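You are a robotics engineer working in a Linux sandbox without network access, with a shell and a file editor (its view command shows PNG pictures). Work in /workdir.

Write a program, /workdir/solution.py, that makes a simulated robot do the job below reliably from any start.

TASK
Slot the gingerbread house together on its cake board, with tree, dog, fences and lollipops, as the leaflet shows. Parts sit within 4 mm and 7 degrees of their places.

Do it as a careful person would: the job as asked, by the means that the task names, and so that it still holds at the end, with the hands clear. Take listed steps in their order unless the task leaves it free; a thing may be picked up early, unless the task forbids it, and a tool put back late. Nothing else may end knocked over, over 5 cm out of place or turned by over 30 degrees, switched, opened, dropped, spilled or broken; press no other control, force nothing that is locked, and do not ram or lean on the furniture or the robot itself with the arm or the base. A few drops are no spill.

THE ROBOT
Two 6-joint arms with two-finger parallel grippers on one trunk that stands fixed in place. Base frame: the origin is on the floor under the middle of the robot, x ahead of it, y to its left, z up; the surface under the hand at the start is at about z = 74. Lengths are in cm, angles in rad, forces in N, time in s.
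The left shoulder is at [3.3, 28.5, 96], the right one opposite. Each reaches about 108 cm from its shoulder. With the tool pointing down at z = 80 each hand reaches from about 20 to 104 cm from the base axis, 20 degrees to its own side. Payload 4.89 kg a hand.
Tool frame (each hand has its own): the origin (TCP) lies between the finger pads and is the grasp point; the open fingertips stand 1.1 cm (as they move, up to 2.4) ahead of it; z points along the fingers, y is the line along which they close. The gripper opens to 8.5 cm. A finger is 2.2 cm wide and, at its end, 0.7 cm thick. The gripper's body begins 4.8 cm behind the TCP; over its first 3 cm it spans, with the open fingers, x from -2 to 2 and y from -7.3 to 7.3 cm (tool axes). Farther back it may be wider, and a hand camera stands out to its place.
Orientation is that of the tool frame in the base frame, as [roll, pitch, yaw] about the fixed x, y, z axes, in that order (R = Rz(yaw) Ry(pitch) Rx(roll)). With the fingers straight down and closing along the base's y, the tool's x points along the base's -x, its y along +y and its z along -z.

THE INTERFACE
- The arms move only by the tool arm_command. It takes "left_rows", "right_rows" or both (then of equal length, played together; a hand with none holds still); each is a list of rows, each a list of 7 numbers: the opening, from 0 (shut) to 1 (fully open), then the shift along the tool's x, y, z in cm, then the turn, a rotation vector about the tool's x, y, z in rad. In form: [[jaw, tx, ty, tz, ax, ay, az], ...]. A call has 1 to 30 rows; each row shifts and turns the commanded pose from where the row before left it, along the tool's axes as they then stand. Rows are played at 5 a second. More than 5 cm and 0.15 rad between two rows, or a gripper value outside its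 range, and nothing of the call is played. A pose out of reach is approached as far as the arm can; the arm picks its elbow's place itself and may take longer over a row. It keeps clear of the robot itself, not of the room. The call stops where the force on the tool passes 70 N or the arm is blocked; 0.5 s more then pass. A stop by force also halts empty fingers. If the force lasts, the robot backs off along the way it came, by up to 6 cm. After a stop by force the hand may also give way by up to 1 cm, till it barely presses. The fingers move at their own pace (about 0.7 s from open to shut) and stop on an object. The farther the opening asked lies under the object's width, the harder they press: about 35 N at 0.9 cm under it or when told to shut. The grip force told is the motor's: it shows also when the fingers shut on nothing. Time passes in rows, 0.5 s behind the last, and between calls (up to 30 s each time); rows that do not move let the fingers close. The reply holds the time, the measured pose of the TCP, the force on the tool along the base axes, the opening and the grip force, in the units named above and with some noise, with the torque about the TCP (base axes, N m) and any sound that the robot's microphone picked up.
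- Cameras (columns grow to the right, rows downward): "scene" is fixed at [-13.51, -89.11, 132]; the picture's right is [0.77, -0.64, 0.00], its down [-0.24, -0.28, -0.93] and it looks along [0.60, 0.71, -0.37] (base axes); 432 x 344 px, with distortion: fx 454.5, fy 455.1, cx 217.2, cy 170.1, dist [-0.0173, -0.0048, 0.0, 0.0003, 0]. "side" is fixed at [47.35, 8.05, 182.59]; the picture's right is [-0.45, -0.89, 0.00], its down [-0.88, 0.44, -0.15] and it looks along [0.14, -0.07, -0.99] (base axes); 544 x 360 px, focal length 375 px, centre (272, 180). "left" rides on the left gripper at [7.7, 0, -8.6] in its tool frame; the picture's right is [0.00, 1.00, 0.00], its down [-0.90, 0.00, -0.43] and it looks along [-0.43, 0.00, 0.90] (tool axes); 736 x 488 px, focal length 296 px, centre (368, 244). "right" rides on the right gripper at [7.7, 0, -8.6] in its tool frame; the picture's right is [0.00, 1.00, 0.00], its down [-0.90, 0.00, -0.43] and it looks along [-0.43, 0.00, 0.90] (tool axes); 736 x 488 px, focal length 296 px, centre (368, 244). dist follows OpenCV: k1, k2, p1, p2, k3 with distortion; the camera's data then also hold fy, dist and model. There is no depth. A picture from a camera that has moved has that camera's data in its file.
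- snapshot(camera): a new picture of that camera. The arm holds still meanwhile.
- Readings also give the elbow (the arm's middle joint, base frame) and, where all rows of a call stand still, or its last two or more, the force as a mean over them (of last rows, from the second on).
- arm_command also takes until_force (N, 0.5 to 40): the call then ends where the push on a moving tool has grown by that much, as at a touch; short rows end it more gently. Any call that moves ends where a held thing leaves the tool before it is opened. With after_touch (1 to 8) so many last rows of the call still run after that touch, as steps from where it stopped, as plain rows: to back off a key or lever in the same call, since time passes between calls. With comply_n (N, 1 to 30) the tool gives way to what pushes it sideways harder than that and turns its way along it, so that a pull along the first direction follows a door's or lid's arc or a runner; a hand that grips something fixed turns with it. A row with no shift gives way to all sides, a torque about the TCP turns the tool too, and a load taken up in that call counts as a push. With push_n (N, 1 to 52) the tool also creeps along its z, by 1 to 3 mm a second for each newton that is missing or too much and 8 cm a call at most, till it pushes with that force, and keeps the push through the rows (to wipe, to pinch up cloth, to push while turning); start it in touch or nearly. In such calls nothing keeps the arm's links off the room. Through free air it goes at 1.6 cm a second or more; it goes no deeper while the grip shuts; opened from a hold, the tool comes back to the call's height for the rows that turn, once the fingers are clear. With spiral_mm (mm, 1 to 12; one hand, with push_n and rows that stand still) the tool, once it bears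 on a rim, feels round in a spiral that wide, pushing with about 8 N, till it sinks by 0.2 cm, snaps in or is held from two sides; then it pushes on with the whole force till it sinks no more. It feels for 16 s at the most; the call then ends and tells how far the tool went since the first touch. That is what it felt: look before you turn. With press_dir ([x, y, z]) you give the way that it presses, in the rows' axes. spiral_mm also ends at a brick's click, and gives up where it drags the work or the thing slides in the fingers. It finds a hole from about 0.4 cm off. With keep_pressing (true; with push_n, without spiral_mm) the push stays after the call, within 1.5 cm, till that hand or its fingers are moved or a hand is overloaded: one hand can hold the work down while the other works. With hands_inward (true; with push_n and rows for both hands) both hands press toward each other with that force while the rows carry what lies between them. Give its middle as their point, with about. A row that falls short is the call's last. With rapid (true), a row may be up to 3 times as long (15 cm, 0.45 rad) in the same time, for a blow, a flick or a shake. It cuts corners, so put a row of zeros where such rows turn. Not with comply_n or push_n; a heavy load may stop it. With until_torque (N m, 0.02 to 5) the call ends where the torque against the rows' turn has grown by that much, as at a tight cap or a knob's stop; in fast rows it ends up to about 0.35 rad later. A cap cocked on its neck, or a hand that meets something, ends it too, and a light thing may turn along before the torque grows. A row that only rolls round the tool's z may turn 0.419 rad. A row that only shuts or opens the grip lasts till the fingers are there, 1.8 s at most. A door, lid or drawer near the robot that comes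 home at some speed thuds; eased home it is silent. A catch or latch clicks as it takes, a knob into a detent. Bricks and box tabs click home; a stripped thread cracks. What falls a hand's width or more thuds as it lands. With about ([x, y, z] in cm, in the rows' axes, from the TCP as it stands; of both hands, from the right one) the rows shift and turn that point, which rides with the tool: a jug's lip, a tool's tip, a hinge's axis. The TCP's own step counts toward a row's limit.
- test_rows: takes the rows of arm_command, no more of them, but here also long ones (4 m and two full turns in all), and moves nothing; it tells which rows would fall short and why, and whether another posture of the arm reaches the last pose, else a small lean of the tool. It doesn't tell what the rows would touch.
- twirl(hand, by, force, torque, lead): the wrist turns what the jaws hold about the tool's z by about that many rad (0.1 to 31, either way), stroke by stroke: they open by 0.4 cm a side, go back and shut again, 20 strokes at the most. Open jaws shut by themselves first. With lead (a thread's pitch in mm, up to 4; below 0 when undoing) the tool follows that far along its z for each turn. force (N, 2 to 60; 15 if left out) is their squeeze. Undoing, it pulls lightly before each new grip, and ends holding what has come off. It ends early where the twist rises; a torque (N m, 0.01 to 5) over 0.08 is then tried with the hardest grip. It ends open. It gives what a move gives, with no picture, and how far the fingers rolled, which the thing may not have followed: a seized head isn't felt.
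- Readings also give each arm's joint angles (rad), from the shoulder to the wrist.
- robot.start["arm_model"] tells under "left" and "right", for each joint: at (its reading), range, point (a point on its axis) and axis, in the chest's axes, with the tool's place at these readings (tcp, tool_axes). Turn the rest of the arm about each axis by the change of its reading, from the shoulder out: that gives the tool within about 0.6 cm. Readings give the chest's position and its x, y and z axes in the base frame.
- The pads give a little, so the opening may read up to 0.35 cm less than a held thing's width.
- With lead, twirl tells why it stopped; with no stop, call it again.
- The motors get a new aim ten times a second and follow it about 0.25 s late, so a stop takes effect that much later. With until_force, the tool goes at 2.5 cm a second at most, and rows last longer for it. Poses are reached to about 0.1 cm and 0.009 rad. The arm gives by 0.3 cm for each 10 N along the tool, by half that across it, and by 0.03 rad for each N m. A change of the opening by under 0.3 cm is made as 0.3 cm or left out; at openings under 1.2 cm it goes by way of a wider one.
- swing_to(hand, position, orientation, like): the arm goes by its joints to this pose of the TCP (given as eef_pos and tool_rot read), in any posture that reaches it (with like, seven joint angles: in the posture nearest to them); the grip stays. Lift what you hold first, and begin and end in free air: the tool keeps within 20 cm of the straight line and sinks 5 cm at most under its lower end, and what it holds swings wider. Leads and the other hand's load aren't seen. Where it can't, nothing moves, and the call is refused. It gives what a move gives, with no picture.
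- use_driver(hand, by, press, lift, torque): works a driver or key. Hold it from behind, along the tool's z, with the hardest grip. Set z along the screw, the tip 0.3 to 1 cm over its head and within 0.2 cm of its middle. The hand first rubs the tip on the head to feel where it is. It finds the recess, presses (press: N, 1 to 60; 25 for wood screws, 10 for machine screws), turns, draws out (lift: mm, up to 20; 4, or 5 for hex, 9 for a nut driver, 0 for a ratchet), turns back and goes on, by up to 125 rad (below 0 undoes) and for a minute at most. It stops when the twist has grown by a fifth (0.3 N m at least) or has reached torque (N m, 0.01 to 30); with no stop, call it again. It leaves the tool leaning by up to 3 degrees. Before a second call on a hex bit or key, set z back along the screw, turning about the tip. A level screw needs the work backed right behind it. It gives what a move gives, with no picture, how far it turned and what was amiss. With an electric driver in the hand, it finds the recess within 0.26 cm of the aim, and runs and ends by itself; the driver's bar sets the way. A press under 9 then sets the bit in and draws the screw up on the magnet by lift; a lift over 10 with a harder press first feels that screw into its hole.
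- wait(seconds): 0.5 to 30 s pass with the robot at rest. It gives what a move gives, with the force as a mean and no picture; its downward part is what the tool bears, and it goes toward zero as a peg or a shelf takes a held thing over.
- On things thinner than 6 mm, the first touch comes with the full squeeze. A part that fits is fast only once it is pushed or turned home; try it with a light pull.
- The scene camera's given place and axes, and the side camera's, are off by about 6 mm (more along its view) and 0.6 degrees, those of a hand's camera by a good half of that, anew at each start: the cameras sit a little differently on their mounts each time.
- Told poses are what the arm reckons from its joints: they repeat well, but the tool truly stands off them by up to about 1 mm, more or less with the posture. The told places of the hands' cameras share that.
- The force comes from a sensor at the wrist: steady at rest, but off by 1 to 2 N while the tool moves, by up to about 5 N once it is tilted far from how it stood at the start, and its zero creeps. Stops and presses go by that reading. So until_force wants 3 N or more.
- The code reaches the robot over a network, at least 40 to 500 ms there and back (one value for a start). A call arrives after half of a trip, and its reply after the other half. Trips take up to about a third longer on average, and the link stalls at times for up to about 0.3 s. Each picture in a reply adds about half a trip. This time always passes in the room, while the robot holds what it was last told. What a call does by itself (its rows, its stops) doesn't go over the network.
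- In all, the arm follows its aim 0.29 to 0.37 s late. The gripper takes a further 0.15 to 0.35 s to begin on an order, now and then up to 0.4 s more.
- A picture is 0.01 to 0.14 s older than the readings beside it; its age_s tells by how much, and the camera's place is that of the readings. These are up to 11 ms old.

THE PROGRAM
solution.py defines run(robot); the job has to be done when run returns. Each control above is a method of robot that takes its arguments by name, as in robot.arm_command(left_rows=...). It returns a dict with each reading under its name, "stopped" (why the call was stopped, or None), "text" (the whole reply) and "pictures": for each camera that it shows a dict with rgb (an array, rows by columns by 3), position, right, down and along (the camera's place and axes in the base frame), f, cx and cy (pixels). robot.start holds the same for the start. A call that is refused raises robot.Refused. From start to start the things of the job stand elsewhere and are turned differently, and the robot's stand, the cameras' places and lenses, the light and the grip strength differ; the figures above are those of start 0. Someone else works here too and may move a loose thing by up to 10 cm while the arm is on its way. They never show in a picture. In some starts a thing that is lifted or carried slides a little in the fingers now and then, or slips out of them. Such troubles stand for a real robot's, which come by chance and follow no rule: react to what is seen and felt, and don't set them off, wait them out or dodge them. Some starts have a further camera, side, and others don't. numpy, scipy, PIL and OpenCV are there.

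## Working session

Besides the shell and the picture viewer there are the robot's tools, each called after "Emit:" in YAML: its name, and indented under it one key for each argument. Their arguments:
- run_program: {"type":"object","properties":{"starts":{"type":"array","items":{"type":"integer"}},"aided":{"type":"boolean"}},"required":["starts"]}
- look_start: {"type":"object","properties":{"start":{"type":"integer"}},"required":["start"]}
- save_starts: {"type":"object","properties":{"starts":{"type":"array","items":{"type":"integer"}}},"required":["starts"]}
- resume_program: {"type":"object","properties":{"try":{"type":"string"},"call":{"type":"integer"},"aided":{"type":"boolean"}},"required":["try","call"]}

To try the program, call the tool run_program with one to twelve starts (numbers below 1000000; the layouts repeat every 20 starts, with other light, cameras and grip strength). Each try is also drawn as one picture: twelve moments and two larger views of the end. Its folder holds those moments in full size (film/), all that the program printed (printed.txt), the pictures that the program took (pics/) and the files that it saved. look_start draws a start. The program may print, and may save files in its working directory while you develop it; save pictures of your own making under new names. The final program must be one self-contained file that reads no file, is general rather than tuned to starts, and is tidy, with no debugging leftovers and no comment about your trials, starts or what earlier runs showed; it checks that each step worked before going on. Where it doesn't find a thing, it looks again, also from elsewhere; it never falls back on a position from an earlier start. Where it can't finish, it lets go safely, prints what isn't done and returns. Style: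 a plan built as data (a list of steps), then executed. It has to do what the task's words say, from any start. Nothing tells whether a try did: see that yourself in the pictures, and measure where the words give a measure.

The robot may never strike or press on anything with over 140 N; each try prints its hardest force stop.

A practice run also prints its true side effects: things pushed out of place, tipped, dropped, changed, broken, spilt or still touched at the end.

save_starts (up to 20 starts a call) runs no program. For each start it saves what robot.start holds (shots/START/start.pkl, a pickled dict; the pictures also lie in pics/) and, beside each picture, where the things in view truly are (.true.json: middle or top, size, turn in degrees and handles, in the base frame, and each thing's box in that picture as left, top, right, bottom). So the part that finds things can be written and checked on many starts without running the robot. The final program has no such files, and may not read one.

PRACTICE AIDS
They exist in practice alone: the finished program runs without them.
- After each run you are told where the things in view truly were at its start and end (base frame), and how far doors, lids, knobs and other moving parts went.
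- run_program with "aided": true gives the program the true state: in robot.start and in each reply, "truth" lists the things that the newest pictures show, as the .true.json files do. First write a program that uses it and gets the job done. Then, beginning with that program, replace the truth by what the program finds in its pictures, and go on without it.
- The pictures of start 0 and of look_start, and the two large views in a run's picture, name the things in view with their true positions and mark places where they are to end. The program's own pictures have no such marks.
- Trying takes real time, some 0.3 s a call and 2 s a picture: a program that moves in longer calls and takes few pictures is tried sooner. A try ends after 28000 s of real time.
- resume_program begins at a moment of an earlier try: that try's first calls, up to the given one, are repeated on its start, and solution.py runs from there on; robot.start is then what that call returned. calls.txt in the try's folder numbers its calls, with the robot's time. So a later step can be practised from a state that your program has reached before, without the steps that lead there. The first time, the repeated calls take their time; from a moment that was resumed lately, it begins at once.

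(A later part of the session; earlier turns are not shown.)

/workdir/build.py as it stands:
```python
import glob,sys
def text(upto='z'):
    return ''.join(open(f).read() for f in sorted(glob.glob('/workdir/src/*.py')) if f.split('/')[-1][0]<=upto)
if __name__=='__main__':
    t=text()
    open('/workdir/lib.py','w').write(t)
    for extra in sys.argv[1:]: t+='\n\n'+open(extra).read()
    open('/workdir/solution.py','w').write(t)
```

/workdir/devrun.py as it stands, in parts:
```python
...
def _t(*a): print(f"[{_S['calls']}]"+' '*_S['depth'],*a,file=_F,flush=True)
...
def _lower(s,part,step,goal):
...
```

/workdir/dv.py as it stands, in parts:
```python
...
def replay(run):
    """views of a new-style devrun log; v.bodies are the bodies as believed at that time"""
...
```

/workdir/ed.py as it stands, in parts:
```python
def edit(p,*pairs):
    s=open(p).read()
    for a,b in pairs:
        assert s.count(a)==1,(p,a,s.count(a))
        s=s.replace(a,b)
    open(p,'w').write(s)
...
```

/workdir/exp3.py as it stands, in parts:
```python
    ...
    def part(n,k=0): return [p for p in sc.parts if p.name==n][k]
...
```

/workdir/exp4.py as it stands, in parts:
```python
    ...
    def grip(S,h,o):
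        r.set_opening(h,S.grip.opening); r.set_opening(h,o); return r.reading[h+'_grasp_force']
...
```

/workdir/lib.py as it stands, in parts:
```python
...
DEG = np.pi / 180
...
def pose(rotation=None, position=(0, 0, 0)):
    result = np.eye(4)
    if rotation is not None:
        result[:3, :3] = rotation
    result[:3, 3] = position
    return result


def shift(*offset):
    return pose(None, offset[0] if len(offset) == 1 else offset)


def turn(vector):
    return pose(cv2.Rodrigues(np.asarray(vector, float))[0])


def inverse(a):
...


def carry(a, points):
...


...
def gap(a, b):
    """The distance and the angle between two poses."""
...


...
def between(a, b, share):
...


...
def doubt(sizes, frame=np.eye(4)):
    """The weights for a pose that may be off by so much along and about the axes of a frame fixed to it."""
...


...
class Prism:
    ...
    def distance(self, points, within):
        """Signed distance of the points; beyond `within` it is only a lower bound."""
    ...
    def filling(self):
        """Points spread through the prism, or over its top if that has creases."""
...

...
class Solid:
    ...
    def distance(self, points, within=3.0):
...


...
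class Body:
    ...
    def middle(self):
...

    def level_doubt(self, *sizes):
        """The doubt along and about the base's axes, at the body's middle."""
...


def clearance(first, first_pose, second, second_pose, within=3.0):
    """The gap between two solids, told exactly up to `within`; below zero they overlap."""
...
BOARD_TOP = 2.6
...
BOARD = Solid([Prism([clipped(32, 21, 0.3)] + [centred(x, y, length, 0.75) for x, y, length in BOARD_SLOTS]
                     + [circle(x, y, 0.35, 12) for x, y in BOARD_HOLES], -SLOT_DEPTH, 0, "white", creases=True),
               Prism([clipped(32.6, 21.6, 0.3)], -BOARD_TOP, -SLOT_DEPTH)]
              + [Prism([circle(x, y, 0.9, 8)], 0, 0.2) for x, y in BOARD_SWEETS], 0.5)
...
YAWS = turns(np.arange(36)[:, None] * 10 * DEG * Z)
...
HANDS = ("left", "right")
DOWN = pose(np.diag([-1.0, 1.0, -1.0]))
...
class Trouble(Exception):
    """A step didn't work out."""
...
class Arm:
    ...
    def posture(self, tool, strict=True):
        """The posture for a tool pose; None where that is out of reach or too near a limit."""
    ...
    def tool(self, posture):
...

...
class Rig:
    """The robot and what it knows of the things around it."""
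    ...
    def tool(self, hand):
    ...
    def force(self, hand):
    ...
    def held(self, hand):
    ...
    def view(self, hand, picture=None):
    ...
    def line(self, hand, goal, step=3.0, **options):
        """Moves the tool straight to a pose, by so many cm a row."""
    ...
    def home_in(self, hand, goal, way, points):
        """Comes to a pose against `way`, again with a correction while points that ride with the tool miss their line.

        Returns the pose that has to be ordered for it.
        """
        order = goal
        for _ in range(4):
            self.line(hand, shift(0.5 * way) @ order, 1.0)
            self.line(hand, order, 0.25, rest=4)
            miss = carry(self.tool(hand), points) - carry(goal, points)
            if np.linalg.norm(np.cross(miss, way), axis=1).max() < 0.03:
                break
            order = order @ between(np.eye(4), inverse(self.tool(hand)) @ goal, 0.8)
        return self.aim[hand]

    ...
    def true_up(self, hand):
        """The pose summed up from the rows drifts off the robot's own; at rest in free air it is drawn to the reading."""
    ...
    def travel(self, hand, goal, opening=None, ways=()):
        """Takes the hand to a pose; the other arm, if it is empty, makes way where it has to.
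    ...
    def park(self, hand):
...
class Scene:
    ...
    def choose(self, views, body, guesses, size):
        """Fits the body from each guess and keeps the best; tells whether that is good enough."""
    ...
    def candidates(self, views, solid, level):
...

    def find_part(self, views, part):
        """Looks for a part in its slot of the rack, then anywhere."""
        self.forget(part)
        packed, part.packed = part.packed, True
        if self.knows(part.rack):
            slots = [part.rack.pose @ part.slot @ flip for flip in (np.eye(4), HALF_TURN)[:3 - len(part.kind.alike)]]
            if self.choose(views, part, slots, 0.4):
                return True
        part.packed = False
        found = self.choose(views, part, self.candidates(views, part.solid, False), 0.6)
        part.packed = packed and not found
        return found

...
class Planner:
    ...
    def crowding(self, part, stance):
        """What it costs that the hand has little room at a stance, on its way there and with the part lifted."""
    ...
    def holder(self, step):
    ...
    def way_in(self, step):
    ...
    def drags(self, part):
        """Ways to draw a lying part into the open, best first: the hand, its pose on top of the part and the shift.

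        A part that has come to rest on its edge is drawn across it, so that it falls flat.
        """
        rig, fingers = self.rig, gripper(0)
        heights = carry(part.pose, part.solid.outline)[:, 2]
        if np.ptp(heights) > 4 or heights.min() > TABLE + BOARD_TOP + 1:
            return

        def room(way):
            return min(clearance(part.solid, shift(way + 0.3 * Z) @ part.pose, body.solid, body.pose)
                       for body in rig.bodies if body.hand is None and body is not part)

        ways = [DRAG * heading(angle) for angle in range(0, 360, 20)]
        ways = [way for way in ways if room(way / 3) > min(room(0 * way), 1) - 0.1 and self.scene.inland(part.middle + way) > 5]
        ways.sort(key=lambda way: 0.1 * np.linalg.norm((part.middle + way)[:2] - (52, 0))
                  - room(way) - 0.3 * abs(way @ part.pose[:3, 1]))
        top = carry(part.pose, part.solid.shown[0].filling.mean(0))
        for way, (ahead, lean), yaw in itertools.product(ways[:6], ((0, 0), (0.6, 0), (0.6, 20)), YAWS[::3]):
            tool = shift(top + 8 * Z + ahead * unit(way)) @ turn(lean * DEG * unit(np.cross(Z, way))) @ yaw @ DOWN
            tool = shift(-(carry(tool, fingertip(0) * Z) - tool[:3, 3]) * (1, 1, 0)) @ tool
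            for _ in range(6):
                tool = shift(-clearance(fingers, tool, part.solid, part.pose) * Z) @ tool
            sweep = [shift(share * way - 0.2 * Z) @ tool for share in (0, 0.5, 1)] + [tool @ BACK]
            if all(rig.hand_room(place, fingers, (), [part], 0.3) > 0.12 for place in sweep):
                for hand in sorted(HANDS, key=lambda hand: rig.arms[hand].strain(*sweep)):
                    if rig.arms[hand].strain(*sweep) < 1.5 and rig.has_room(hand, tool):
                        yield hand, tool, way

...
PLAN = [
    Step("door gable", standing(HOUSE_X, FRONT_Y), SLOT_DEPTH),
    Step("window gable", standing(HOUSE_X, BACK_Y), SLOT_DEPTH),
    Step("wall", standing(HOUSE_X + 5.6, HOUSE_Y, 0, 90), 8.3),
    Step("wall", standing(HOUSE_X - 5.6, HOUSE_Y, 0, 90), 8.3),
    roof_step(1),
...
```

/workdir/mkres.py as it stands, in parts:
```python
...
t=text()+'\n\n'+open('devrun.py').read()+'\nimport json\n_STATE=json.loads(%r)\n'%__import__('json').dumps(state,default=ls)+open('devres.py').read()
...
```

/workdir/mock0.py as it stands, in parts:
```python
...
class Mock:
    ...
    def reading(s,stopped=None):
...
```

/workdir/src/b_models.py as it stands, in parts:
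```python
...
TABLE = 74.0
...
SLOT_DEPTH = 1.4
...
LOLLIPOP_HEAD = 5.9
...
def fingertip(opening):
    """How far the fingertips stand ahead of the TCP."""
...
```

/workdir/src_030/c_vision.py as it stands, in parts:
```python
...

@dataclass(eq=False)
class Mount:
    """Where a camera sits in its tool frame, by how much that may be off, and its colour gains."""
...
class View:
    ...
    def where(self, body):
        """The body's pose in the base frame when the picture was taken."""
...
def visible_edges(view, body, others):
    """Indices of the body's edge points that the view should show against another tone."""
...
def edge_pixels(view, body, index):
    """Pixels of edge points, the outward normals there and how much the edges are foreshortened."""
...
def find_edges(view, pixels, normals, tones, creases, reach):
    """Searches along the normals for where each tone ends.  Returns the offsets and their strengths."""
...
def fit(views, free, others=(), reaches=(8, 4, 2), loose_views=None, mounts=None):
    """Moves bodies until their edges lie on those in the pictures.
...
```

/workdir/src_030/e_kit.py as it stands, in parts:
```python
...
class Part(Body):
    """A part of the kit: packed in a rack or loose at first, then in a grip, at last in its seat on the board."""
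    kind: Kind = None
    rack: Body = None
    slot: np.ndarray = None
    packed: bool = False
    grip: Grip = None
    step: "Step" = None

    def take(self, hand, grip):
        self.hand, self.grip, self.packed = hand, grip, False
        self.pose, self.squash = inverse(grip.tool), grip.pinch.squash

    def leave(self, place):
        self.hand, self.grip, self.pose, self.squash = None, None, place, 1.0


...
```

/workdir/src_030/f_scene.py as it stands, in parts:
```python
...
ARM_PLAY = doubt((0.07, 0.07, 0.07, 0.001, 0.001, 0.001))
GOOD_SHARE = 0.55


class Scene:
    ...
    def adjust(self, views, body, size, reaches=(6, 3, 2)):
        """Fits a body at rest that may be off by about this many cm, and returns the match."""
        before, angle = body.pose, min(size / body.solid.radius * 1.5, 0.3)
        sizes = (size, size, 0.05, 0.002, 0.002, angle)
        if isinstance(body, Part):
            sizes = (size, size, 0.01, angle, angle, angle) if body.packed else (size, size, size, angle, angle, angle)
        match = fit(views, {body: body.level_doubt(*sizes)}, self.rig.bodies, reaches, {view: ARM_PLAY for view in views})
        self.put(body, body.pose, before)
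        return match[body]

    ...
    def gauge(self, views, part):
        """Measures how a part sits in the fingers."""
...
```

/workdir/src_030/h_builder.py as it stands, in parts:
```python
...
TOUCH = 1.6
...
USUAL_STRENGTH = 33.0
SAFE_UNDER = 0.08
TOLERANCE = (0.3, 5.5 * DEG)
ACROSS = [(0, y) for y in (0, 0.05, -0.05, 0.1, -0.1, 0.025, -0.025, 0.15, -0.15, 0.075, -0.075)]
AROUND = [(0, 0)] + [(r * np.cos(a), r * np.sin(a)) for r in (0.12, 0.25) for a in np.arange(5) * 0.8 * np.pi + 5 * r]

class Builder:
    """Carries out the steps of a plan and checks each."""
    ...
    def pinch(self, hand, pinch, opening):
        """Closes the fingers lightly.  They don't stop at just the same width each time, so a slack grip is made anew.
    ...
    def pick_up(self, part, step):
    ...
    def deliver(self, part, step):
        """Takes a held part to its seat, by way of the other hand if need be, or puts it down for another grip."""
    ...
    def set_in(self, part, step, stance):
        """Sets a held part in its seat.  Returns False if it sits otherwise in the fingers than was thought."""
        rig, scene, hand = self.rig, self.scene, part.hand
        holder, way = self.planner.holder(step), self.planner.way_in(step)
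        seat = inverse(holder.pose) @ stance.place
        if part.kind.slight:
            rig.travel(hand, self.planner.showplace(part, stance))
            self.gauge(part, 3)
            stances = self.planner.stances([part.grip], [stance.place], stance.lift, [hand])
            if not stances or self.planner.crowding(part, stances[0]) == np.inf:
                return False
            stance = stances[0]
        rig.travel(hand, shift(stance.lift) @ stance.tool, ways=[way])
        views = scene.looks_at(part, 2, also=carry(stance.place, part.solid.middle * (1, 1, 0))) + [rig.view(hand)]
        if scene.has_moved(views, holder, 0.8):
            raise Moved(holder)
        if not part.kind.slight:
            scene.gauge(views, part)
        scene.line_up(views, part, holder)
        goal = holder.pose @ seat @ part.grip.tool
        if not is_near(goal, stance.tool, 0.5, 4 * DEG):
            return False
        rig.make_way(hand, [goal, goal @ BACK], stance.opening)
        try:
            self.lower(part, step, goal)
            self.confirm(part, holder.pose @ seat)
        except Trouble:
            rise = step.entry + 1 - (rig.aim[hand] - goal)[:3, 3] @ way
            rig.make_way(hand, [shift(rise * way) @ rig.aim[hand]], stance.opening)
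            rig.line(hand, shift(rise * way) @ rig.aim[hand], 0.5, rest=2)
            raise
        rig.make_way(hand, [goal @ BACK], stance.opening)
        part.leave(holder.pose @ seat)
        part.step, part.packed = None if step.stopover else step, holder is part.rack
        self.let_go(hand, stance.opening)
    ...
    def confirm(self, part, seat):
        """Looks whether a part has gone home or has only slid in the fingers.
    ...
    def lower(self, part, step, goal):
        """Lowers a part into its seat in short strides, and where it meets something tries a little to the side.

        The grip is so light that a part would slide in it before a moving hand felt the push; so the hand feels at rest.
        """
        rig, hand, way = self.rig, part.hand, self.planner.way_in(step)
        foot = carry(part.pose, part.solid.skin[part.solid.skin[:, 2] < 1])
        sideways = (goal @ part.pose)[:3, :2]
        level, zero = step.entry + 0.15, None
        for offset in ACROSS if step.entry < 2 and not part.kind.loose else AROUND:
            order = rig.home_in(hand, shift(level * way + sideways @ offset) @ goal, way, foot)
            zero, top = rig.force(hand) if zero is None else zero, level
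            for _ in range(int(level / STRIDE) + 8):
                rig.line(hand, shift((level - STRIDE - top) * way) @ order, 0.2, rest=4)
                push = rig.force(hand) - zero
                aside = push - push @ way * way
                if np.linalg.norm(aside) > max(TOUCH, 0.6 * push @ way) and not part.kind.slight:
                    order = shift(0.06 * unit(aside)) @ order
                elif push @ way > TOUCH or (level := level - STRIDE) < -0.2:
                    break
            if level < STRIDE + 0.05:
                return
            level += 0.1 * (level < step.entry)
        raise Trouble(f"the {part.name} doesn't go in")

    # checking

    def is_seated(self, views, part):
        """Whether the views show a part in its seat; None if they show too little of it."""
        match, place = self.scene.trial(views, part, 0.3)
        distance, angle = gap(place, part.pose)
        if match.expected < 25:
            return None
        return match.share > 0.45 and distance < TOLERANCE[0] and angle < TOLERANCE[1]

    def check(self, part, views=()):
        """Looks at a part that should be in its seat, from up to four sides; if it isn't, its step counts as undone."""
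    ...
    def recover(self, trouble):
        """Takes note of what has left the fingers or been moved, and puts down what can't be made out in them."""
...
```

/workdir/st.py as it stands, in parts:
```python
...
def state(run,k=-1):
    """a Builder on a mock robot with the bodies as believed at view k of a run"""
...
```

```bash
cd /workdir && python3 - <<'EOF'
from ed import *
edit('src/e_kit.py',("""    def leave(self, place):
""","""    def bite(self):
        \"\"\"How far within the pads' edges a lollipop's head is held.\"\"\"
        x, _, z = carry(self.pose, LOLLIPOP_HEAD * Z + np.outer(np.linspace(-0.3, 0.3, 5), Y)).T
        return np.minimum(1.1 - np.abs(x), fingertip(self.grip.pinch.width) - z).max()

    def leave(self, place):
"""))
edit('src/c_vision.py',("""@dataclass
class Match:""","""def creep(first, second, body):
    \"\"\"By how many pixels the outline of a held body has moved between two views of its own hand.\"\"\"
    index = visible_edges(first, body, [])
    index = index[body.solid.tones[index] == body.solid.shown[0].tone]
    if len(index) < 10:
        return 0.0
    pixels, normals, _ = edge_pixels(first, body, index)
    (before, clear), (after, still) = (find_edges(view, pixels, normals, body.solid.tones[index],
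                                                  np.zeros(len(index), bool), 6) for view in (first, second))
    return np.percentile(np.where(still > 0.2, np.abs(after - before), 6)[clear >= np.median(clear)], 60)


@dataclass
class Match:"""))
edit('src/h_builder.py',
("""            self.gauge(part, 3)
            stances = self.planner.stances([part.grip], [stance.place], stance.lift, [hand])
            if not stances or self.planner.crowding(part, stances[0]) == np.inf:
""","""            self.gauge(part, 3)
            part.grip = replace(part.grip, firm=part.bite() > LEAST_BITE)
            stances = self.planner.stances([part.grip], [stance.place], stance.lift, [hand])
            if not stances or not part.grip.firm or self.planner.crowding(part, stances[0]) == np.inf:
"""),
("""            self.lower(part, step, goal)
            self.confirm(part, holder.pose @ seat)
""","""            if part.kind.slight:
                self.plant(part, step, goal)
            else:
                self.lower(part, step, goal)
                self.confirm(part, holder.pose @ seat)
"""),
("""if np.linalg.norm(aside) > max(TOUCH, 0.6 * push @ way) and not part.kind.slight:""","""if np.linalg.norm(aside) > max(TOUCH, 0.6 * push @ way):"""),
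("""    # checking
""","""    def plant(self, part, step, goal):
        \"\"\"Lowers a slight part into its hole.  It would slide in the fingers almost unfelt, so it is watched as well.

        The more often it has missed the hole, the wider the aim is scattered.
        \"\"\"
        rig, hand, way = self.rig, part.hand, self.planner.way_in(step)
        scatter = self.scene.random.normal(size=3) * (1, 1, 0) * 0.025 * min(part.misses, 3)
        top = step.entry + 0.15
        order = rig.home_in(hand, shift(top * way + scatter) @ goal, way, part.pose[None, :3, 3])
        zero, first = rig.force(hand), rig.view(hand)
        for level in (step.entry - 0.25, step.entry - 0.55, 0.35):
            rig.line(hand, shift((level - top) * way) @ order, 0.2, rest=4)
            if (rig.force(hand) - zero) @ way > TOUCH or creep(first, rig.view(hand), part) > MOST_CREEP:
                part.misses += 1
                raise Trouble(f"the {part.name} has missed its hole")
        rig.line(hand, shift(-top * way) @ order, 0.2, rest=4)

    # checking
"""),
("""SAFE_UNDER = 0.08
""","""SAFE_UNDER = 0.08
LEAST_BITE = 0.22
MOST_CREEP = 0.8
"""),
("TOLERANCE = (0.3, 5.5 * DEG)","TOLERANCE = (0.33, 5.5 * DEG)"),
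("""        distance, angle = gap(place, part.pose)
        if match.expected < 25:
            return None
""","""        distance, (_, angle) = np.linalg.norm(carry(place, part.solid.middle) - part.middle), gap(place, part.pose)
        if match.expected < 25:
            return None
"""))
edit('src/e_kit.py',("""    step: "Step" = None
""","""    step: "Step" = None
    misses: int = 0
"""))
edit('src/f_scene.py',("""        match = fit(views, {body: body.level_doubt(*sizes)}, self.rig.bodies, reaches, {view: ARM_PLAY for view in views})
""","""        weights = IN_HOLE if isinstance(body, Part) and body.kind.slight and body.step else body.level_doubt(*sizes)
        match = fit(views, {body: weights}, self.rig.bodies, reaches, {view: ARM_PLAY for view in views})
"""),("GOOD_SHARE = 0.55\n","IN_HOLE = doubt((0.02, 0.02, 0.2, 0.06, 0.06, 0.06), shift(SLOT_DEPTH / 2 * Z))\nGOOD_SHARE = 0.55\n"))
EOF
cat >> devrun.py <<'EOF'
_oldcreep=creep
def creep(*a):
    r=_oldcreep(*a); _t('creep %.2f'%r); return r
_oldplant=Builder.plant
def _plant(s,part,step,goal):
    global _oldlower
    keep,_oldlower=_oldlower,_oldplant
    try: return _lower(s,part,step,goal)
    finally: _oldlower=keep
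Builder.plant=_plant
EOF
cat > exp10.py <<'EOF'
def _go(b):
    rig=b.rig; part=[p for p in b.scene.parts if p.hand][0]; h=part.hand; step=PLAN[-1]; rnd=np.random.default_rng(1)
    name=part.name
    def tilt():
        rig.view(h); t=[t for t in rig.reading['truth'] if t['name']==name]; return t and (t[0]['tilt'],t[0]['centre'])
    for k in range(9):
        try:
            if part.hand is None: b.pick_up(part,step)
            b.deliver(part,step)
            if part.step:
                h=[x for x in HANDS if np.linalg.norm(rig.tool(x)[:3,3]-part.middle)<12][0]
                print(k,'tilt',tilt(),flush=True)
                try: b.check(part)
                except Trouble as e: print('check',e)
                part.step=None
        except Trouble as e:
            print(k,e,flush=True); b.recover(e)
EOF
python3 mkres.py 030_start9 810 exp10.py
```

```text
view 168 call 810 [('yellow lollipop', 'left')]
```

Emit:
resume_program:
  try: "030_start9"
  call: 810
  aided: true

```text
start 9: the program ran to its end; ended at 3363 s after 400 calls; force stops 0; side effects: none; picture: runs/033_start9/film.png
truly, at the start (base frame, cm): cake board middle [59.3, -0.2, 75.3], turned -89.0 degrees; window gable middle [75.3, 26.5, 81.1], turned -90.0 degrees; door gable middle [70.3, 26.6, 81.1], turned -90.0 degrees; gingerbread wall middle [60.3, 26.6, 78.0], turned -90.0 degrees; gingerbread wall middle [65.3, 26.6, 78.0], turned -90.0 degrees; roof panel middle [46.2, 39.3, 75.3], turned -164.0 degrees; roof panel middle [46.8, -37.0, 75.3], turned -10.0 degrees; peppermint stick middle [39.7, -4.8, 74.7], turned 171.0 degrees; forked tree half middle [72.5, -26.3, 78.7], turned -101.0 degrees; pointed tree half middle [71.1, -34.0, 79.2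], turned -101.0 degrees; gingerbread dog middle [67.9, -29.2, 77.8], turned -101.0 degrees; gingerbread fence middle [64.7, -24.8, 76.7], turned -101.0 degrees; gingerbread fence middle [63.2, -32.5, 76.7], turned -101.0 degrees; red lollipop middle [49.4, -25.2, 74.5], turned -67.0 degrees; yellow lollipop middle [76.3, -14.7, 74.5], turned -99.0 degrees; biscuit rack middle [67.9, -29.4, 75.0], turned -101.0 degrees
truly, at the end (base frame, cm): cake board middle [59.3, -0.2, 75.3], turned -89.0 degrees; window gable middle [66.3, -6.0, 81.8], turned -89.0 degrees; door gable middle [58.3, -6.2, 81.8], turned -89.0 degrees; gingerbread wall middle [62.5, -11.7, 80.1], turned -179.0 degrees; gingerbread wall middle [62.1, -0.6, 80.1], turned 1.0 degrees; roof panel middle [62.2, -1.7, 86.9], turned -89.0 degrees; roof panel middle [62.3, -10.5, 86.9], turned 91.0 degrees; peppermint stick middle [62.3, -6.1, 89.3], turned 91.0 degrees; forked tree half middle [64.3, 10.4, 79.4], turned -88.0 degrees; pointed tree half middle [64.2, 10.4, 81.3], turned -179.0 degrees; gingerbread dog middle [57.0, 7.5, 78.6], turned -89.0 degrees; gingerbread fence middle [51.0, 4.6, 77.5], turned -89.0 degrees; gingerbread fence middle [50.8, 11.4, 77.5], turned -89.0 degrees; red lollipop middle [51.6, -2.0, 78.9], turned 93.0 degrees; yellow lollipop middle [51.8, -10.7, 78.9], turned -88.0 degrees
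0 the yellow lollipop has missed its hole
1 the yellow lollipop has missed its hole
2 tilt (0, [51.8, -10.7, 78.9])
3 tilt (0, [51.8, -10.7, 78.9])
4 the yellow lollipop has missed its hole
5 tilt (0, [51.8, -10.8, 78.9])
6 the yellow lollipop has missed its hole
7 the yellow lollipop has missed its hole
8 tilt (0, [51.8, -10.7, 78.9])
undone ['yellow lollipop']
```

```bash
cd /workdir && grep -vE " fit |has_moved|-> (True|False)$|sighted|seq|pinch|locate|gauge|set_in|recover|line_up|grasp" runs/033_start9/trace.txt | cut -c1-130 | head -120; grep -A2 "is_seated" runs/033_start9/trace.txt | grep fit | cut -c1-120
```

```text
[0] chain  l:w3.0:0.0+0.0 l/53:w3.0:1.7+0.0 cpu 0.2
[14]   -> vs truth [-0.13  0.02 -0.02] tilt 1
[25]   -> vs truth [ 0.03 -0.12  0.  ] tilt 0
[25]  lower yellow lollipop
     0.03  0.04  1.58 rot [-0.02  0.03  0.05] F [ 0.4 -0.2  0.2] g 2.0
    -0.02 -0.04  1.54 rot [-0.02  0.03  0.05] F [ 0.7 -0.5 -0.5] g 1.9
     0.03  0.06  1.52 rot [-0.02  0.03  0.05] F [0.4 0.1 0.2] g 2.0
    -0.01 -0.01  1.54 rot [-0.02  0.03  0.05] F [ 0.4 -0.4  0.1] g 1.8
    -0.01 -0.02  1.22 rot [0.04 0.03 0.05] F [0.2 0.3 2.3] g 2.2
[36]  TROUBLE the yellow lollipop has missed its hole
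[37] chain  l:w3.0:0.0+0.0 l/53:w3.0:3.2+0.0 cpu 0.2
[51]   -> vs truth [-0.09  0.    0.05] tilt 1
[62]   -> vs truth [-0.04 -0.05  0.  ] tilt 0
[62]  lower yellow lollipop
     0.01  0.05  1.66 rot [ 0.12 -0.2   0.  ] F [ 0.4 -0.6  1.5] g 2.0
     0.08  0.02  1.53 rot [ 0.12 -0.2   0.  ] F [ 1.1 -1.5  0.9] g 1.9
     0.05 -0.04  1.50 rot [-0.28  0.11  0.01] F [ 0.6 -0.2  0.7] g 1.9
    -0.05  0.05  1.63 rot [0.23 0.25 0.02] F [ 0.1 -0.8  0.5] g 2.4
    -0.06  0.06  1.21 rot [0.29 0.24 0.02] F [ 0.3 -0.5  2.4] g 1.9
[73]  TROUBLE the yellow lollipop has missed its hole
[74] chain  l:w3.0:0.0+0.0 l/52:w3.0:4.7+0.0 cpu 0.2
[89]   -> vs truth [-0.11 -0.03  0.02] tilt 1
[100]   -> vs truth [-0.   -0.06 -0.1 ] tilt 0
[100]  lower yellow lollipop
[107]  creep 0.12
[109]  creep 0.10
[111]  creep 0.07
     0.10  0.13  1.52 rot [0.17 0.   0.05] F [-0.5 -0.3  0.3] g 1.5
     0.04  0.05  1.61 rot [0.17 0.   0.05] F [0.  0.4 0.1] g 1.5
    -0.04  0.11  1.20 rot [0.17 0.   0.16] F [ 0.4  0.1 -0.1] g 1.4
    -0.08  0.10  0.91 rot [0.17 0.   0.05] F [-0.3  0.   0.4] g 1.4
    -0.07  0.10  0.38 rot [0.17 0.   0.05] F [-0.  -0.1  0.9] g 1.4
    -0.04  0.10  0.07 rot [0.17 0.   0.05] F [0.1 0.3 0.5] g 2.0
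[120] is_seated yellow lollipop
[120]  -> True vs truth [-0.11 -0.09 -0.02] tilt 0
[125]  -> [ 51.66 -10.74  78.9 ] vs truth [-0.14 -0.04 -0.  ] tilt 0
[125] chain  r/0:w3.0:0.0+0.0 r/0:w3.0:0.0+0.0 cpu 0.2
[130]  -> [-0.02 0.08 0. ][-0. 0. -0.]
[133]  -> width 2.95 grip 1.9 [-0.7  0.8  0.8]
[135] chain  r:w3.0:0.0+0.0 r/0:w3.0:0.0+0.0 cpu 0.2
[144]   -> vs truth [-0.13  0.05  0.07] tilt 1
[152]   -> vs truth [-0.1  -0.02  0.04] tilt 2
[152]  lower yellow lollipop
[163]  creep 0.18
[165]  creep 0.46
[167]  creep 0.28
    -0.04  0.12  1.61 rot [0.19 0.07 0.3 ] F [ 0.6 -0.5 -0.4] g 1.5
    -0.06 -0.08  1.49 rot [-0.21  0.36 -0.22] F [ 0.5  0.3 -0.6] g 1.9
     0.03  0.08  1.56 rot [-0.09 -0.34 -0.22] F [ 0.4  0.1 -0.8] g 1.4
     0.01 -0.01  1.54 rot [0.25 0.07 0.3 ] F [ 0.5  0.1 -0.3] g 1.5
    -0.04  0.02  1.12 rot [0.25 0.07 0.3 ] F [ 0.7  0.2 -0.5] g 1.9
    -0.03  0.02  0.82 rot [0.25 0.07 0.3 ] F [0.3 0.5 0.2] g 1.7
    -0.04  0.03  0.32 rot [0.25 0.07 0.3 ] F [-0.  -0.2 -0.4] g 1.6
    -0.05  0.03  0.03 rot [0.25 0.07 0.3 ] F [ 0.5 -0.5  1.3] g 2.3
[177] is_seated yellow lollipop
[177]  -> True vs truth [-0.08 -0.04 -0.01] tilt 0
[183]  -> [ 51.79 -10.72  78.91] vs truth [-0.01 -0.02  0.01] tilt 0
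[183] chain  r/1:w3.0:0.0+0.0 r/0:w3.0:0.0+0.0 cpu 0.3
[187]  -> [ 0.  -0.03 0. ][0. 0. 0.1]
[194]  -> width 2.93 grip 1.8 [-0.7  1.   0.8]
[196] chain  r:w3.0:0.0+0.0 r/0:w3.0:0.0+0.0 cpu 0.2
[205]   -> vs truth [-0.06  0.05  0.02] tilt 2
[213]   -> vs truth [-0.03  0.01 -0.  ] tilt 1
[213]  lower yellow lollipop
    -0.03 -0.03  1.46 rot [-0.31 -0.02 -0.11] F [0.6 0.6 0. ] g 1.6
    -0.05 -0.00  1.57 rot [0.38 0.09 0.41] F [0.4 0.3 0.1] g 1.7
    -0.10  0.04  1.55 rot [ 0.09 -0.31 -0.12] F [ 0.1 -0.  -0.1] g 1.9
    -0.02 -0.11  1.58 rot [-0.31 -0.02 -0.11] F [ 0.2  0.1 -0.4] g 1.6
    -0.02 -0.09  1.26 rot [-0.31 -0.02 -0.11] F [0.9 0.4 1.4] g 2.1
[224]  TROUBLE the yellow lollipop has missed its hole
[225] chain  r:w3.0:0.0+0.0 r/1:w3.0:0.7+0.0 cpu 0.2
[235]   -> vs truth [-0.09  0.12  0.06] tilt 1
[244]   -> vs truth [-0.02  0.02 -0.01] tilt 1
[244]  lower yellow lollipop
[255]  creep 0.16
[257]  creep 0.24
[259]  creep 0.15
    -0.06 -0.02  1.58 rot [ 0.03 -0.24 -0.06] F [-0.1 -0.4  0.8] g 1.7
    -0.06 -0.01  1.55 rot [ 0.03 -0.24 -0.06] F [-0.  -0.8  0. ] g 1.6
    -0.17 -0.09  1.51 rot [-0.09  0.44  0.46] F [-0.1 -0.5  0.5] g 1.4
    -0.04 -0.02  1.52 rot [ 0.03 -0.24 -0.06] F [ 0.1 -0.9  0.4] g 1.8
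    -0.07  0.00  1.15 rot [ 0.03 -0.24 -0.06] F [ 0.1 -0.3  0.5] g 1.0
    -0.06 -0.01  0.84 rot [ 0.03 -0.24 -0.06] F [-0.1 -0.5  0.8] g 2.0
    -0.04 -0.03  0.33 rot [ 0.03 -0.24 -0.06] F [ 0.2 -1.   0.4] g 1.6
    -0.04 -0.04  0.03 rot [ 0.03 -0.24 -0.06] F [ 0.2 -0.7  0.4] g 1.8
[270] is_seated yellow lollipop
[270]  -> True vs truth [-0.11 -0.07 -0.02] tilt 0
[275]  -> [ 51.78 -10.86  78.87] vs truth [-0.02 -0.06 -0.03] tilt 0
[275] chain  l/2:w3.0:0.1+0.0 l/0:w3.0:0.1+0.0 cpu 0.3
[281]  -> [0.02 0.  0. ][-0. -0. -0.1]
[284]  -> width 2.95 grip 1.5 [-0.6  0.8  1.1]
[286] chain  l:w3.0:0.0+0.0 l/0:w3.0:0.1+0.0 cpu 0.2
[298]   -> vs truth [-0.13 -0.04  0.07] tilt 2
[308]   -> vs truth [-0.14 -0.08  0.11] tilt 1
[308]  lower yellow lollipop
[317]  creep 1.89
     0.10 -0.04  1.57 rot [ 0.16  0.04 -0.14] F [-0.2  0.2  1.1] g 1.7
     0.16  0.03  1.49 rot [ 0.16  0.04 -0.14] F [ 0.6 -0.  -0.2] g 1.6
     0.13  0.02  1.55 rot [-0.18 -0.36  0.33] F [-0.5 -0.2  0.8] g 1.6
     0.12  0.02  1.22 rot [-0.18 -0.36  0.33] F [0.3 0.4 1.7] g 1.0
[318]  TROUBLE the yellow lollipop has missed its hole
[320] chain  l:w3.0:0.0+0.0 l/1:w3.0:0.3+0.0 cpu 0.2
[330]   -> vs truth [-0.17 -0.01 -0.06] tilt 1
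[340]   -> vs truth [-0.1  -0.03 -0.11] tilt 1
[340]  lower yellow lollipop
[351]  creep 3.04
    -0.17 -0.05  1.59 rot [-0.16  0.01  0.12] F [-0.9  0.3  0.2] g 1.2
    -0.10 -0.09  1.57 rot [-0.16  0.01  0.12] F [-0.7 -0.1  0.5] g 1.2
    -0.18  0.01  1.57 rot [ 0.24 -0.27  0.01] F [-0.5 -0.4 -0. ] g 1.5
    -0.18 -0.06  1.52 rot [0.12 0.42 0.11] F [-0.9 -0.2  0.7] g 1.4
    -0.16 -0.06  1.16 rot [0.12 0.42 0.11] F [-0.5 -0.6  1.2] g 1.6
[352]  TROUBLE the yellow lollipop has missed its hole
[354] chain  l:w3.0:0.0+0.0 l/1:w3.0:1.6+0.0 cpu 0.2
[361]   -> vs truth [ 0.04 -0.14 -0.06] tilt 1
[371]   -> vs truth [-0.04 -0.   -0.1 ] tilt 1
[371]  lower yellow lollipop
[382]  creep 0.05
[384]  creep 0.10
[386]  creep 0.19
    -0.02  0.01  1.58 rot [ 0.24 -0.11 -0.06] F [-0.3  0.1  0.1] g 1.8
[120]  fit [28, 29] yellow lollipop 91/127=0.72 [0.  0.01 0.03][ 0.1 -0.4 1.8]
[177]  fit [46, 47] yellow lollipop 81/116=0.70 [0. 0. 0.][ 0.4 -0.4 -1.3]
[270]  fit [72, 73] yellow lollipop 69/123=0.56 [-0.01 -0.  0.04][0.3 1.2 0.9]
[395]  fit [108, 109] yellow lollipop 83/117=0.71 [ 0.01 0.01 -0.04][ 1.2 -0.3 1.5]
```

```bash
cd /workdir && cat > exp11.py <<'EOF'
def run(robot):
    np.set_printoptions(precision=2,suppress=True,linewidth=200)
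    r=Rig(robot); r.floor=TABLE+16; rnd=np.random.default_rng(0); way=Z
    r.park('left'); h='right'; res={}
    for k in range(8):
        lean=(0,53)[k%2]
        G=shift(rnd.uniform(48,65),rnd.uniform(-20,5),104)@turn(rnd.uniform(-1.5,1.5)*Z)@turn(lean*DEG*Y)@DOWN
        if r.arms[h].posture(G) is None: continue
        tip=carry(inverse(G),G[:3,3]-6*Z)[None]
        for mode in ('full','shift','shift0'):
            r.travel(h,shift(3,2,2)@turn(0.02*Z)@G,4); r.line(h,shift(0,0,1)@G,1.5,rest=4); r.true_up(h)
            order=G; seq=[]
            for it in range(4):
                r.line(h,shift((0.5 if mode!='shift0' else 0.25)*way)@order,1.0); r.line(h,order,0.25,rest=4)
                miss=(carry(r.tool(h),tip)-carry(G,tip))[0]; seq.append(np.hypot(*miss[:2]))
                if seq[-1]<0.03: break
                order=order@between(np.eye(4),inverse(r.tool(h))@G,0.8) if mode=='full' else shift(-0.7*miss)@order
            r.line(h,shift(-0.3*way)@r.aim[h],0.2,rest=4)
            m=(carry(r.tool(h),tip)-carry(G,tip))[0]
            res.setdefault(mode,[]).append((len(seq),seq[-1],np.hypot(*m[:2]),abs(m[2]+.3)))
            print(k,lean,mode,np.array(seq),'then %.2f'%np.hypot(*m[:2]),file=open('out.txt','a'))
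    for m in res: print(m,np.sqrt(np.mean(np.square(res[m]),0)).round(3))
EOF
python3 build.py exp11.py
```

```text
(no output)
```

Emit:
run_program:
  starts: [9]
  aided: true

```text
start 9: the program crashed; ended at 247 s after 123 calls; force stops 0; side effects: none; picture: runs/034_start9/film.png
truly, at the start (base frame, cm): cake board middle [59.3, -0.2, 75.3], turned -89.0 degrees; window gable middle [75.3, 26.5, 81.1], turned -90.0 degrees; door gable middle [70.3, 26.6, 81.1], turned -90.0 degrees; gingerbread wall middle [60.3, 26.6, 78.0], turned -90.0 degrees; gingerbread wall middle [65.3, 26.6, 78.0], turned -90.0 degrees; roof panel middle [46.2, 39.3, 75.3], turned -164.0 degrees; roof panel middle [46.8, -37.0, 75.3], turned -10.0 degrees; peppermint stick middle [39.7, -4.8, 74.7], turned 171.0 degrees; forked tree half middle [72.5, -26.3, 78.7], turned -101.0 degrees; pointed tree half middle [71.1, -34.0, 79.2], turned -101.0 degrees; gingerbread dog middle [67.9, -29.2, 77.8], turned -101.0 degrees; gingerbread fence middle [64.7, -24.8, 76.7], turned -101.0 degrees; gingerbread fence middle [63.2, -32.5, 76.7], turned -101.0 degrees; red lollipop middle [49.4, -25.2, 74.5], turned -67.0 degrees; yellow lollipop middle [76.3, -14.7, 74.5], turned -99.0 degrees; biscuit rack middle [67.9, -29.4, 75.0], turned -101.0 degrees
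truly, at the end (base frame, cm): cake board middle [59.3, -0.2, 75.3], turned -89.0 degrees; window gable middle [75.3, 26.5, 81.1], turned -90.0 degrees; door gable middle [70.3, 26.6, 81.1], turned -90.0 degrees; gingerbread wall middle [60.3, 26.6, 78.0], turned -90.0 degrees; gingerbread wall middle [65.3, 26.6, 78.0], turned -90.0 degrees; roof panel middle [46.2, 39.3, 75.3], turned -164.0 degrees; roof panel middle [46.8, -37.0, 75.3], turned -10.0 degrees; peppermint stick middle [39.7, -4.8, 74.7], turned 171.0 degrees; forked tree half middle [72.5, -26.3, 78.7], turned -101.0 degrees; pointed tree half middle [71.1, -34.0, 79.2], turned -101.0 degrees; gingerbread dog middle [67.9, -29.2, 77.8], turned -101.0 degrees; gingerbread fence middle [64.7, -24.8, 76.7], turned -101.0 degrees; gingerbread fence middle [63.2, -32.5, 76.7], turned -101.0 degrees; red lollipop middle [49.4, -25.2, 74.5], turned -67.0 degrees; yellow lollipop middle [76.3, -14.7, 74.5], turned -99.0 degrees; biscuit rack middle [67.9, -29.4, 75.0], turned -101.0 degrees
Traceback (most recent call last):
  File "solution.py", line 2475, in run
    r.travel(h,shift(3,2,2)@turn(0.02*Z)@G,4); r.line(h,shift(0,0,1)@G,1.5,rest=4); r.true_up(h)
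    ~~~~~~~~^^^^^^^^^^^^^^^^^^^^^^^^^^^^^^^^^
  File "solution.py", line 1156, in travel
    raise Trouble(f"the {hand} hand can't reach where it has to go")
<run_path>.Trouble: the right hand can't reach where it has to go
```

```bash
cd /workdir && cat runs/034_start9/out.txt
```

```text
0 0 full [0.08 0.12 0.09 0.08] then 0.07
0 0 shift [0.07 0.05 0.04 0.05] then 0.09
0 0 shift0 [0.06 0.02] then 0.05
1 53 full [0.04 0.03 0.07 0.03] then 0.03
1 53 shift [0.11 0.03] then 0.04
1 53 shift0 [0.07 0.05 0.05 0.04] then 0.05
2 0 full [0.1  0.03 0.02] then 0.03
2 0 shift [0.03 0.03 0.02] then 0.04
2 0 shift0 [0.03] then 0.03
3 53 full [0.06 0.03 0.04 0.04] then 0.01
3 53 shift [0.07 0.05 0.02] then 0.06
3 53 shift0 [0.03] then 0.02
4 0 full [0.02] then 0.01
4 0 shift [0.02] then 0.01
4 0 shift0 [0.02] then 0.02
```

```bash
cd /workdir && python3 - <<'EOF'
from ed import *
edit('src/d_motion.py',("""            order = order @ between(np.eye(4), inverse(self.tool(hand)) @ goal, 0.8)
""","""            if np.linalg.norm(np.cross(miss - miss.mean(0), way), axis=1).max() < 0.025:
                order = shift(-0.7 * miss.mean(0)) @ order
            else:
                order = order @ between(np.eye(4), inverse(self.tool(hand)) @ goal, 0.8)
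"""))
edit('src/f_scene.py',("""        found = self.choose(views, part, self.candidates(views, part.solid, False), 0.6)
""","""        guesses = self.candidates(views, part.solid, False)
        found = self.choose(views, part, guesses + self.spun(part, guesses), 0.6)
"""),
("""    def find_part(self, views, part):
""","""    def spun(self, part, guesses):
        \"\"\"Further guesses for a lollipop whose head is on the board, for there its stem has no colour to show it.\"\"\"
        for guess in guesses[:1] if part.kind.slight else ():
            head = carry(guess, LOLLIPOP_HEAD * Z)
            if BOARD.distance(carry(inverse(self.board.pose), head[None]), 2)[0] < 1.2:
                head[2] = TABLE + BOARD_TOP + 0.5
                poses = shift(head) @ YAWS @ turn(np.pi / 2 * X) @ shift(-LOLLIPOP_HEAD * Z)
                return [place for place in poses if self.has_place(part, place)]
        return []

    def has_place(self, part, place):
        \"\"\"Whether a part could be at this pose without sinking into other things.\"\"\"
        return all(clearance(part.solid, place, body.solid, body.pose, 0.1) > -0.3
                   for body in self.rig.bodies if body.hand is None and body is not part)

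    def find_part(self, views, part):
"""))
edit('src/g_planner.py',("""        top = carry(part.pose, part.solid.shown[0].filling.mean(0))
        for way, (ahead, lean), yaw in itertools.product(ways[:6], ((0, 0), (0.6, 0), (0.6, 20)), YAWS[::3]):
""","""        tops = [carry(part.pose, prism.filling.mean(0)) for prism in part.solid.shown]
        for top, way, (ahead, lean), yaw in itertools.product(tops, ways[:6], ((0, 0), (0.6, 0), (0.6, 20)), YAWS[::3]):
"""))
EOF
python3 build.py devrun.py; grep -n "def distance" -A14 src/a_geometry.py | head -50; cat > t33.py <<'EOF'
from st import *
import lib
V,M=replay('030_start9')
for ids in ([176,177,178,179],range(176,188)):
    b=state('030_start9',176); sc=b.scene; p=sc.parts[12]; p.step=None; p.hand=None
    views=V[list(ids)]; t=time.time()
    oa=sc.lay_flat
    def spy(views,part,match):
        m=oa(views,part,match); print('  ',part.middle.round(2),part.pose[:3,2].round(2),m.found,m.expected,round(m.share,2),sc.has_place(part,part.pose)); return m
    sc.lay_flat=spy
    print(sc.find_part(views,p),p.middle,time.time()-t)
EOF
python3 t33.py
```

```text
167:    def distance(self, points, within):
168-        """Signed distance of the points; beyond `within` it is only a lower bound."""
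169-        local = points @ self.basis
170-        result = np.linalg.norm(np.maximum(np.maximum(self.least - local, local - self.most), 0), axis=1)
171-        near = np.flatnonzero(result < within)
172-        if len(near):
173-            local = local[near]
174-            offsets = local[:, None, :2] - self.starts
175-            share = np.clip((offsets * self.sides).sum(2) / (self.sides ** 2).sum(1), 0, 1)
176-            across = np.sqrt(((offsets - share[..., None] * self.sides) ** 2).sum(2).min(1))
177-            across[self._inside(local)] *= -1
178-            along = np.maximum(self.low - local[:, 2], local[:, 2] - self.high)
179-            result[near] = (np.hypot(np.maximum(across, 0), np.maximum(along, 0))
180-                            + np.minimum(np.maximum(across, along), 0))
181-        return result
--
254:    def distance(self, points, within=3.0):
255-        return np.min([prism.distance(points, within) for prism in self.prisms], 0)
256-
257-
258-@dataclass(eq=False)
259-class Body:
260-    """A solid somewhere: in the base frame, or in the tool frame of the hand that holds it.
261-
262-    Between the fingers a soft thing is squashed to a share of its size.
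263-    """
264-    solid: Solid
265-    pose: np.ndarray
266-    name: str = ""
267-    hand: str = None
268-    squash: float = field(default=1.0, kw_only=True)
   [43.91 61.3  74.5 ] [-0.97  0.25 -0.  ] 18 78 0.23 True
   [44.09 60.24 74.93] [-0.94  0.32 -0.06] 20 89 0.22 True
   [44.29 60.37 74.5 ] [-1.   -0.04 -0.  ] 19 82 0.23 True
   [44.66 56.67 76.5 ] [-0.92  0.39  0.  ] 29 112 0.26 True
   [43.73 61.04 74.5 ] [-0.97  0.23 -0.  ] 17 78 0.22 True
   [44.8  56.32 76.5 ] [-0.93  0.36  0.  ] 23 107 0.21 True
   [44.97 56.21 76.2 ] [-0.95  0.28 -0.12] 27 98 0.28 True
   [44.56 56.47 76.5 ] [-0.95  0.3   0.  ] 27 111 0.24 True
False [ 51.535 -10.884  81.321] 2.0940775871276855
   [43.11 65.54 74.02] [-0.84 -0.37  0.39] 45 232 0.19 True
   [42.85 65.4  74.1 ] [-0.74 -0.48  0.46] 48 243 0.2 True
   [42.12 61.87 74.5 ] [-1.  0.  0.] 63 210 0.3 True
   [42.13 61.85 74.5 ] [-1.  0.  0.] 62 210 0.3 True
   [56.95 -9.71 77.08] [-0.42  0.86  0.3 ] 39 121 0.32 False
   [57.89 -9.05 75.81] [-0.78  0.53  0.33] 34 65 0.52 False
   [58.15 -9.03 75.99] [-0.85  0.48  0.21] 32 65 0.49 False
   [ 57.12 -10.3   75.94] [-0.65  0.76  0.05] 17 52 0.33 False
False [ 51.535 -10.884  81.321] 4.761473655700684
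```

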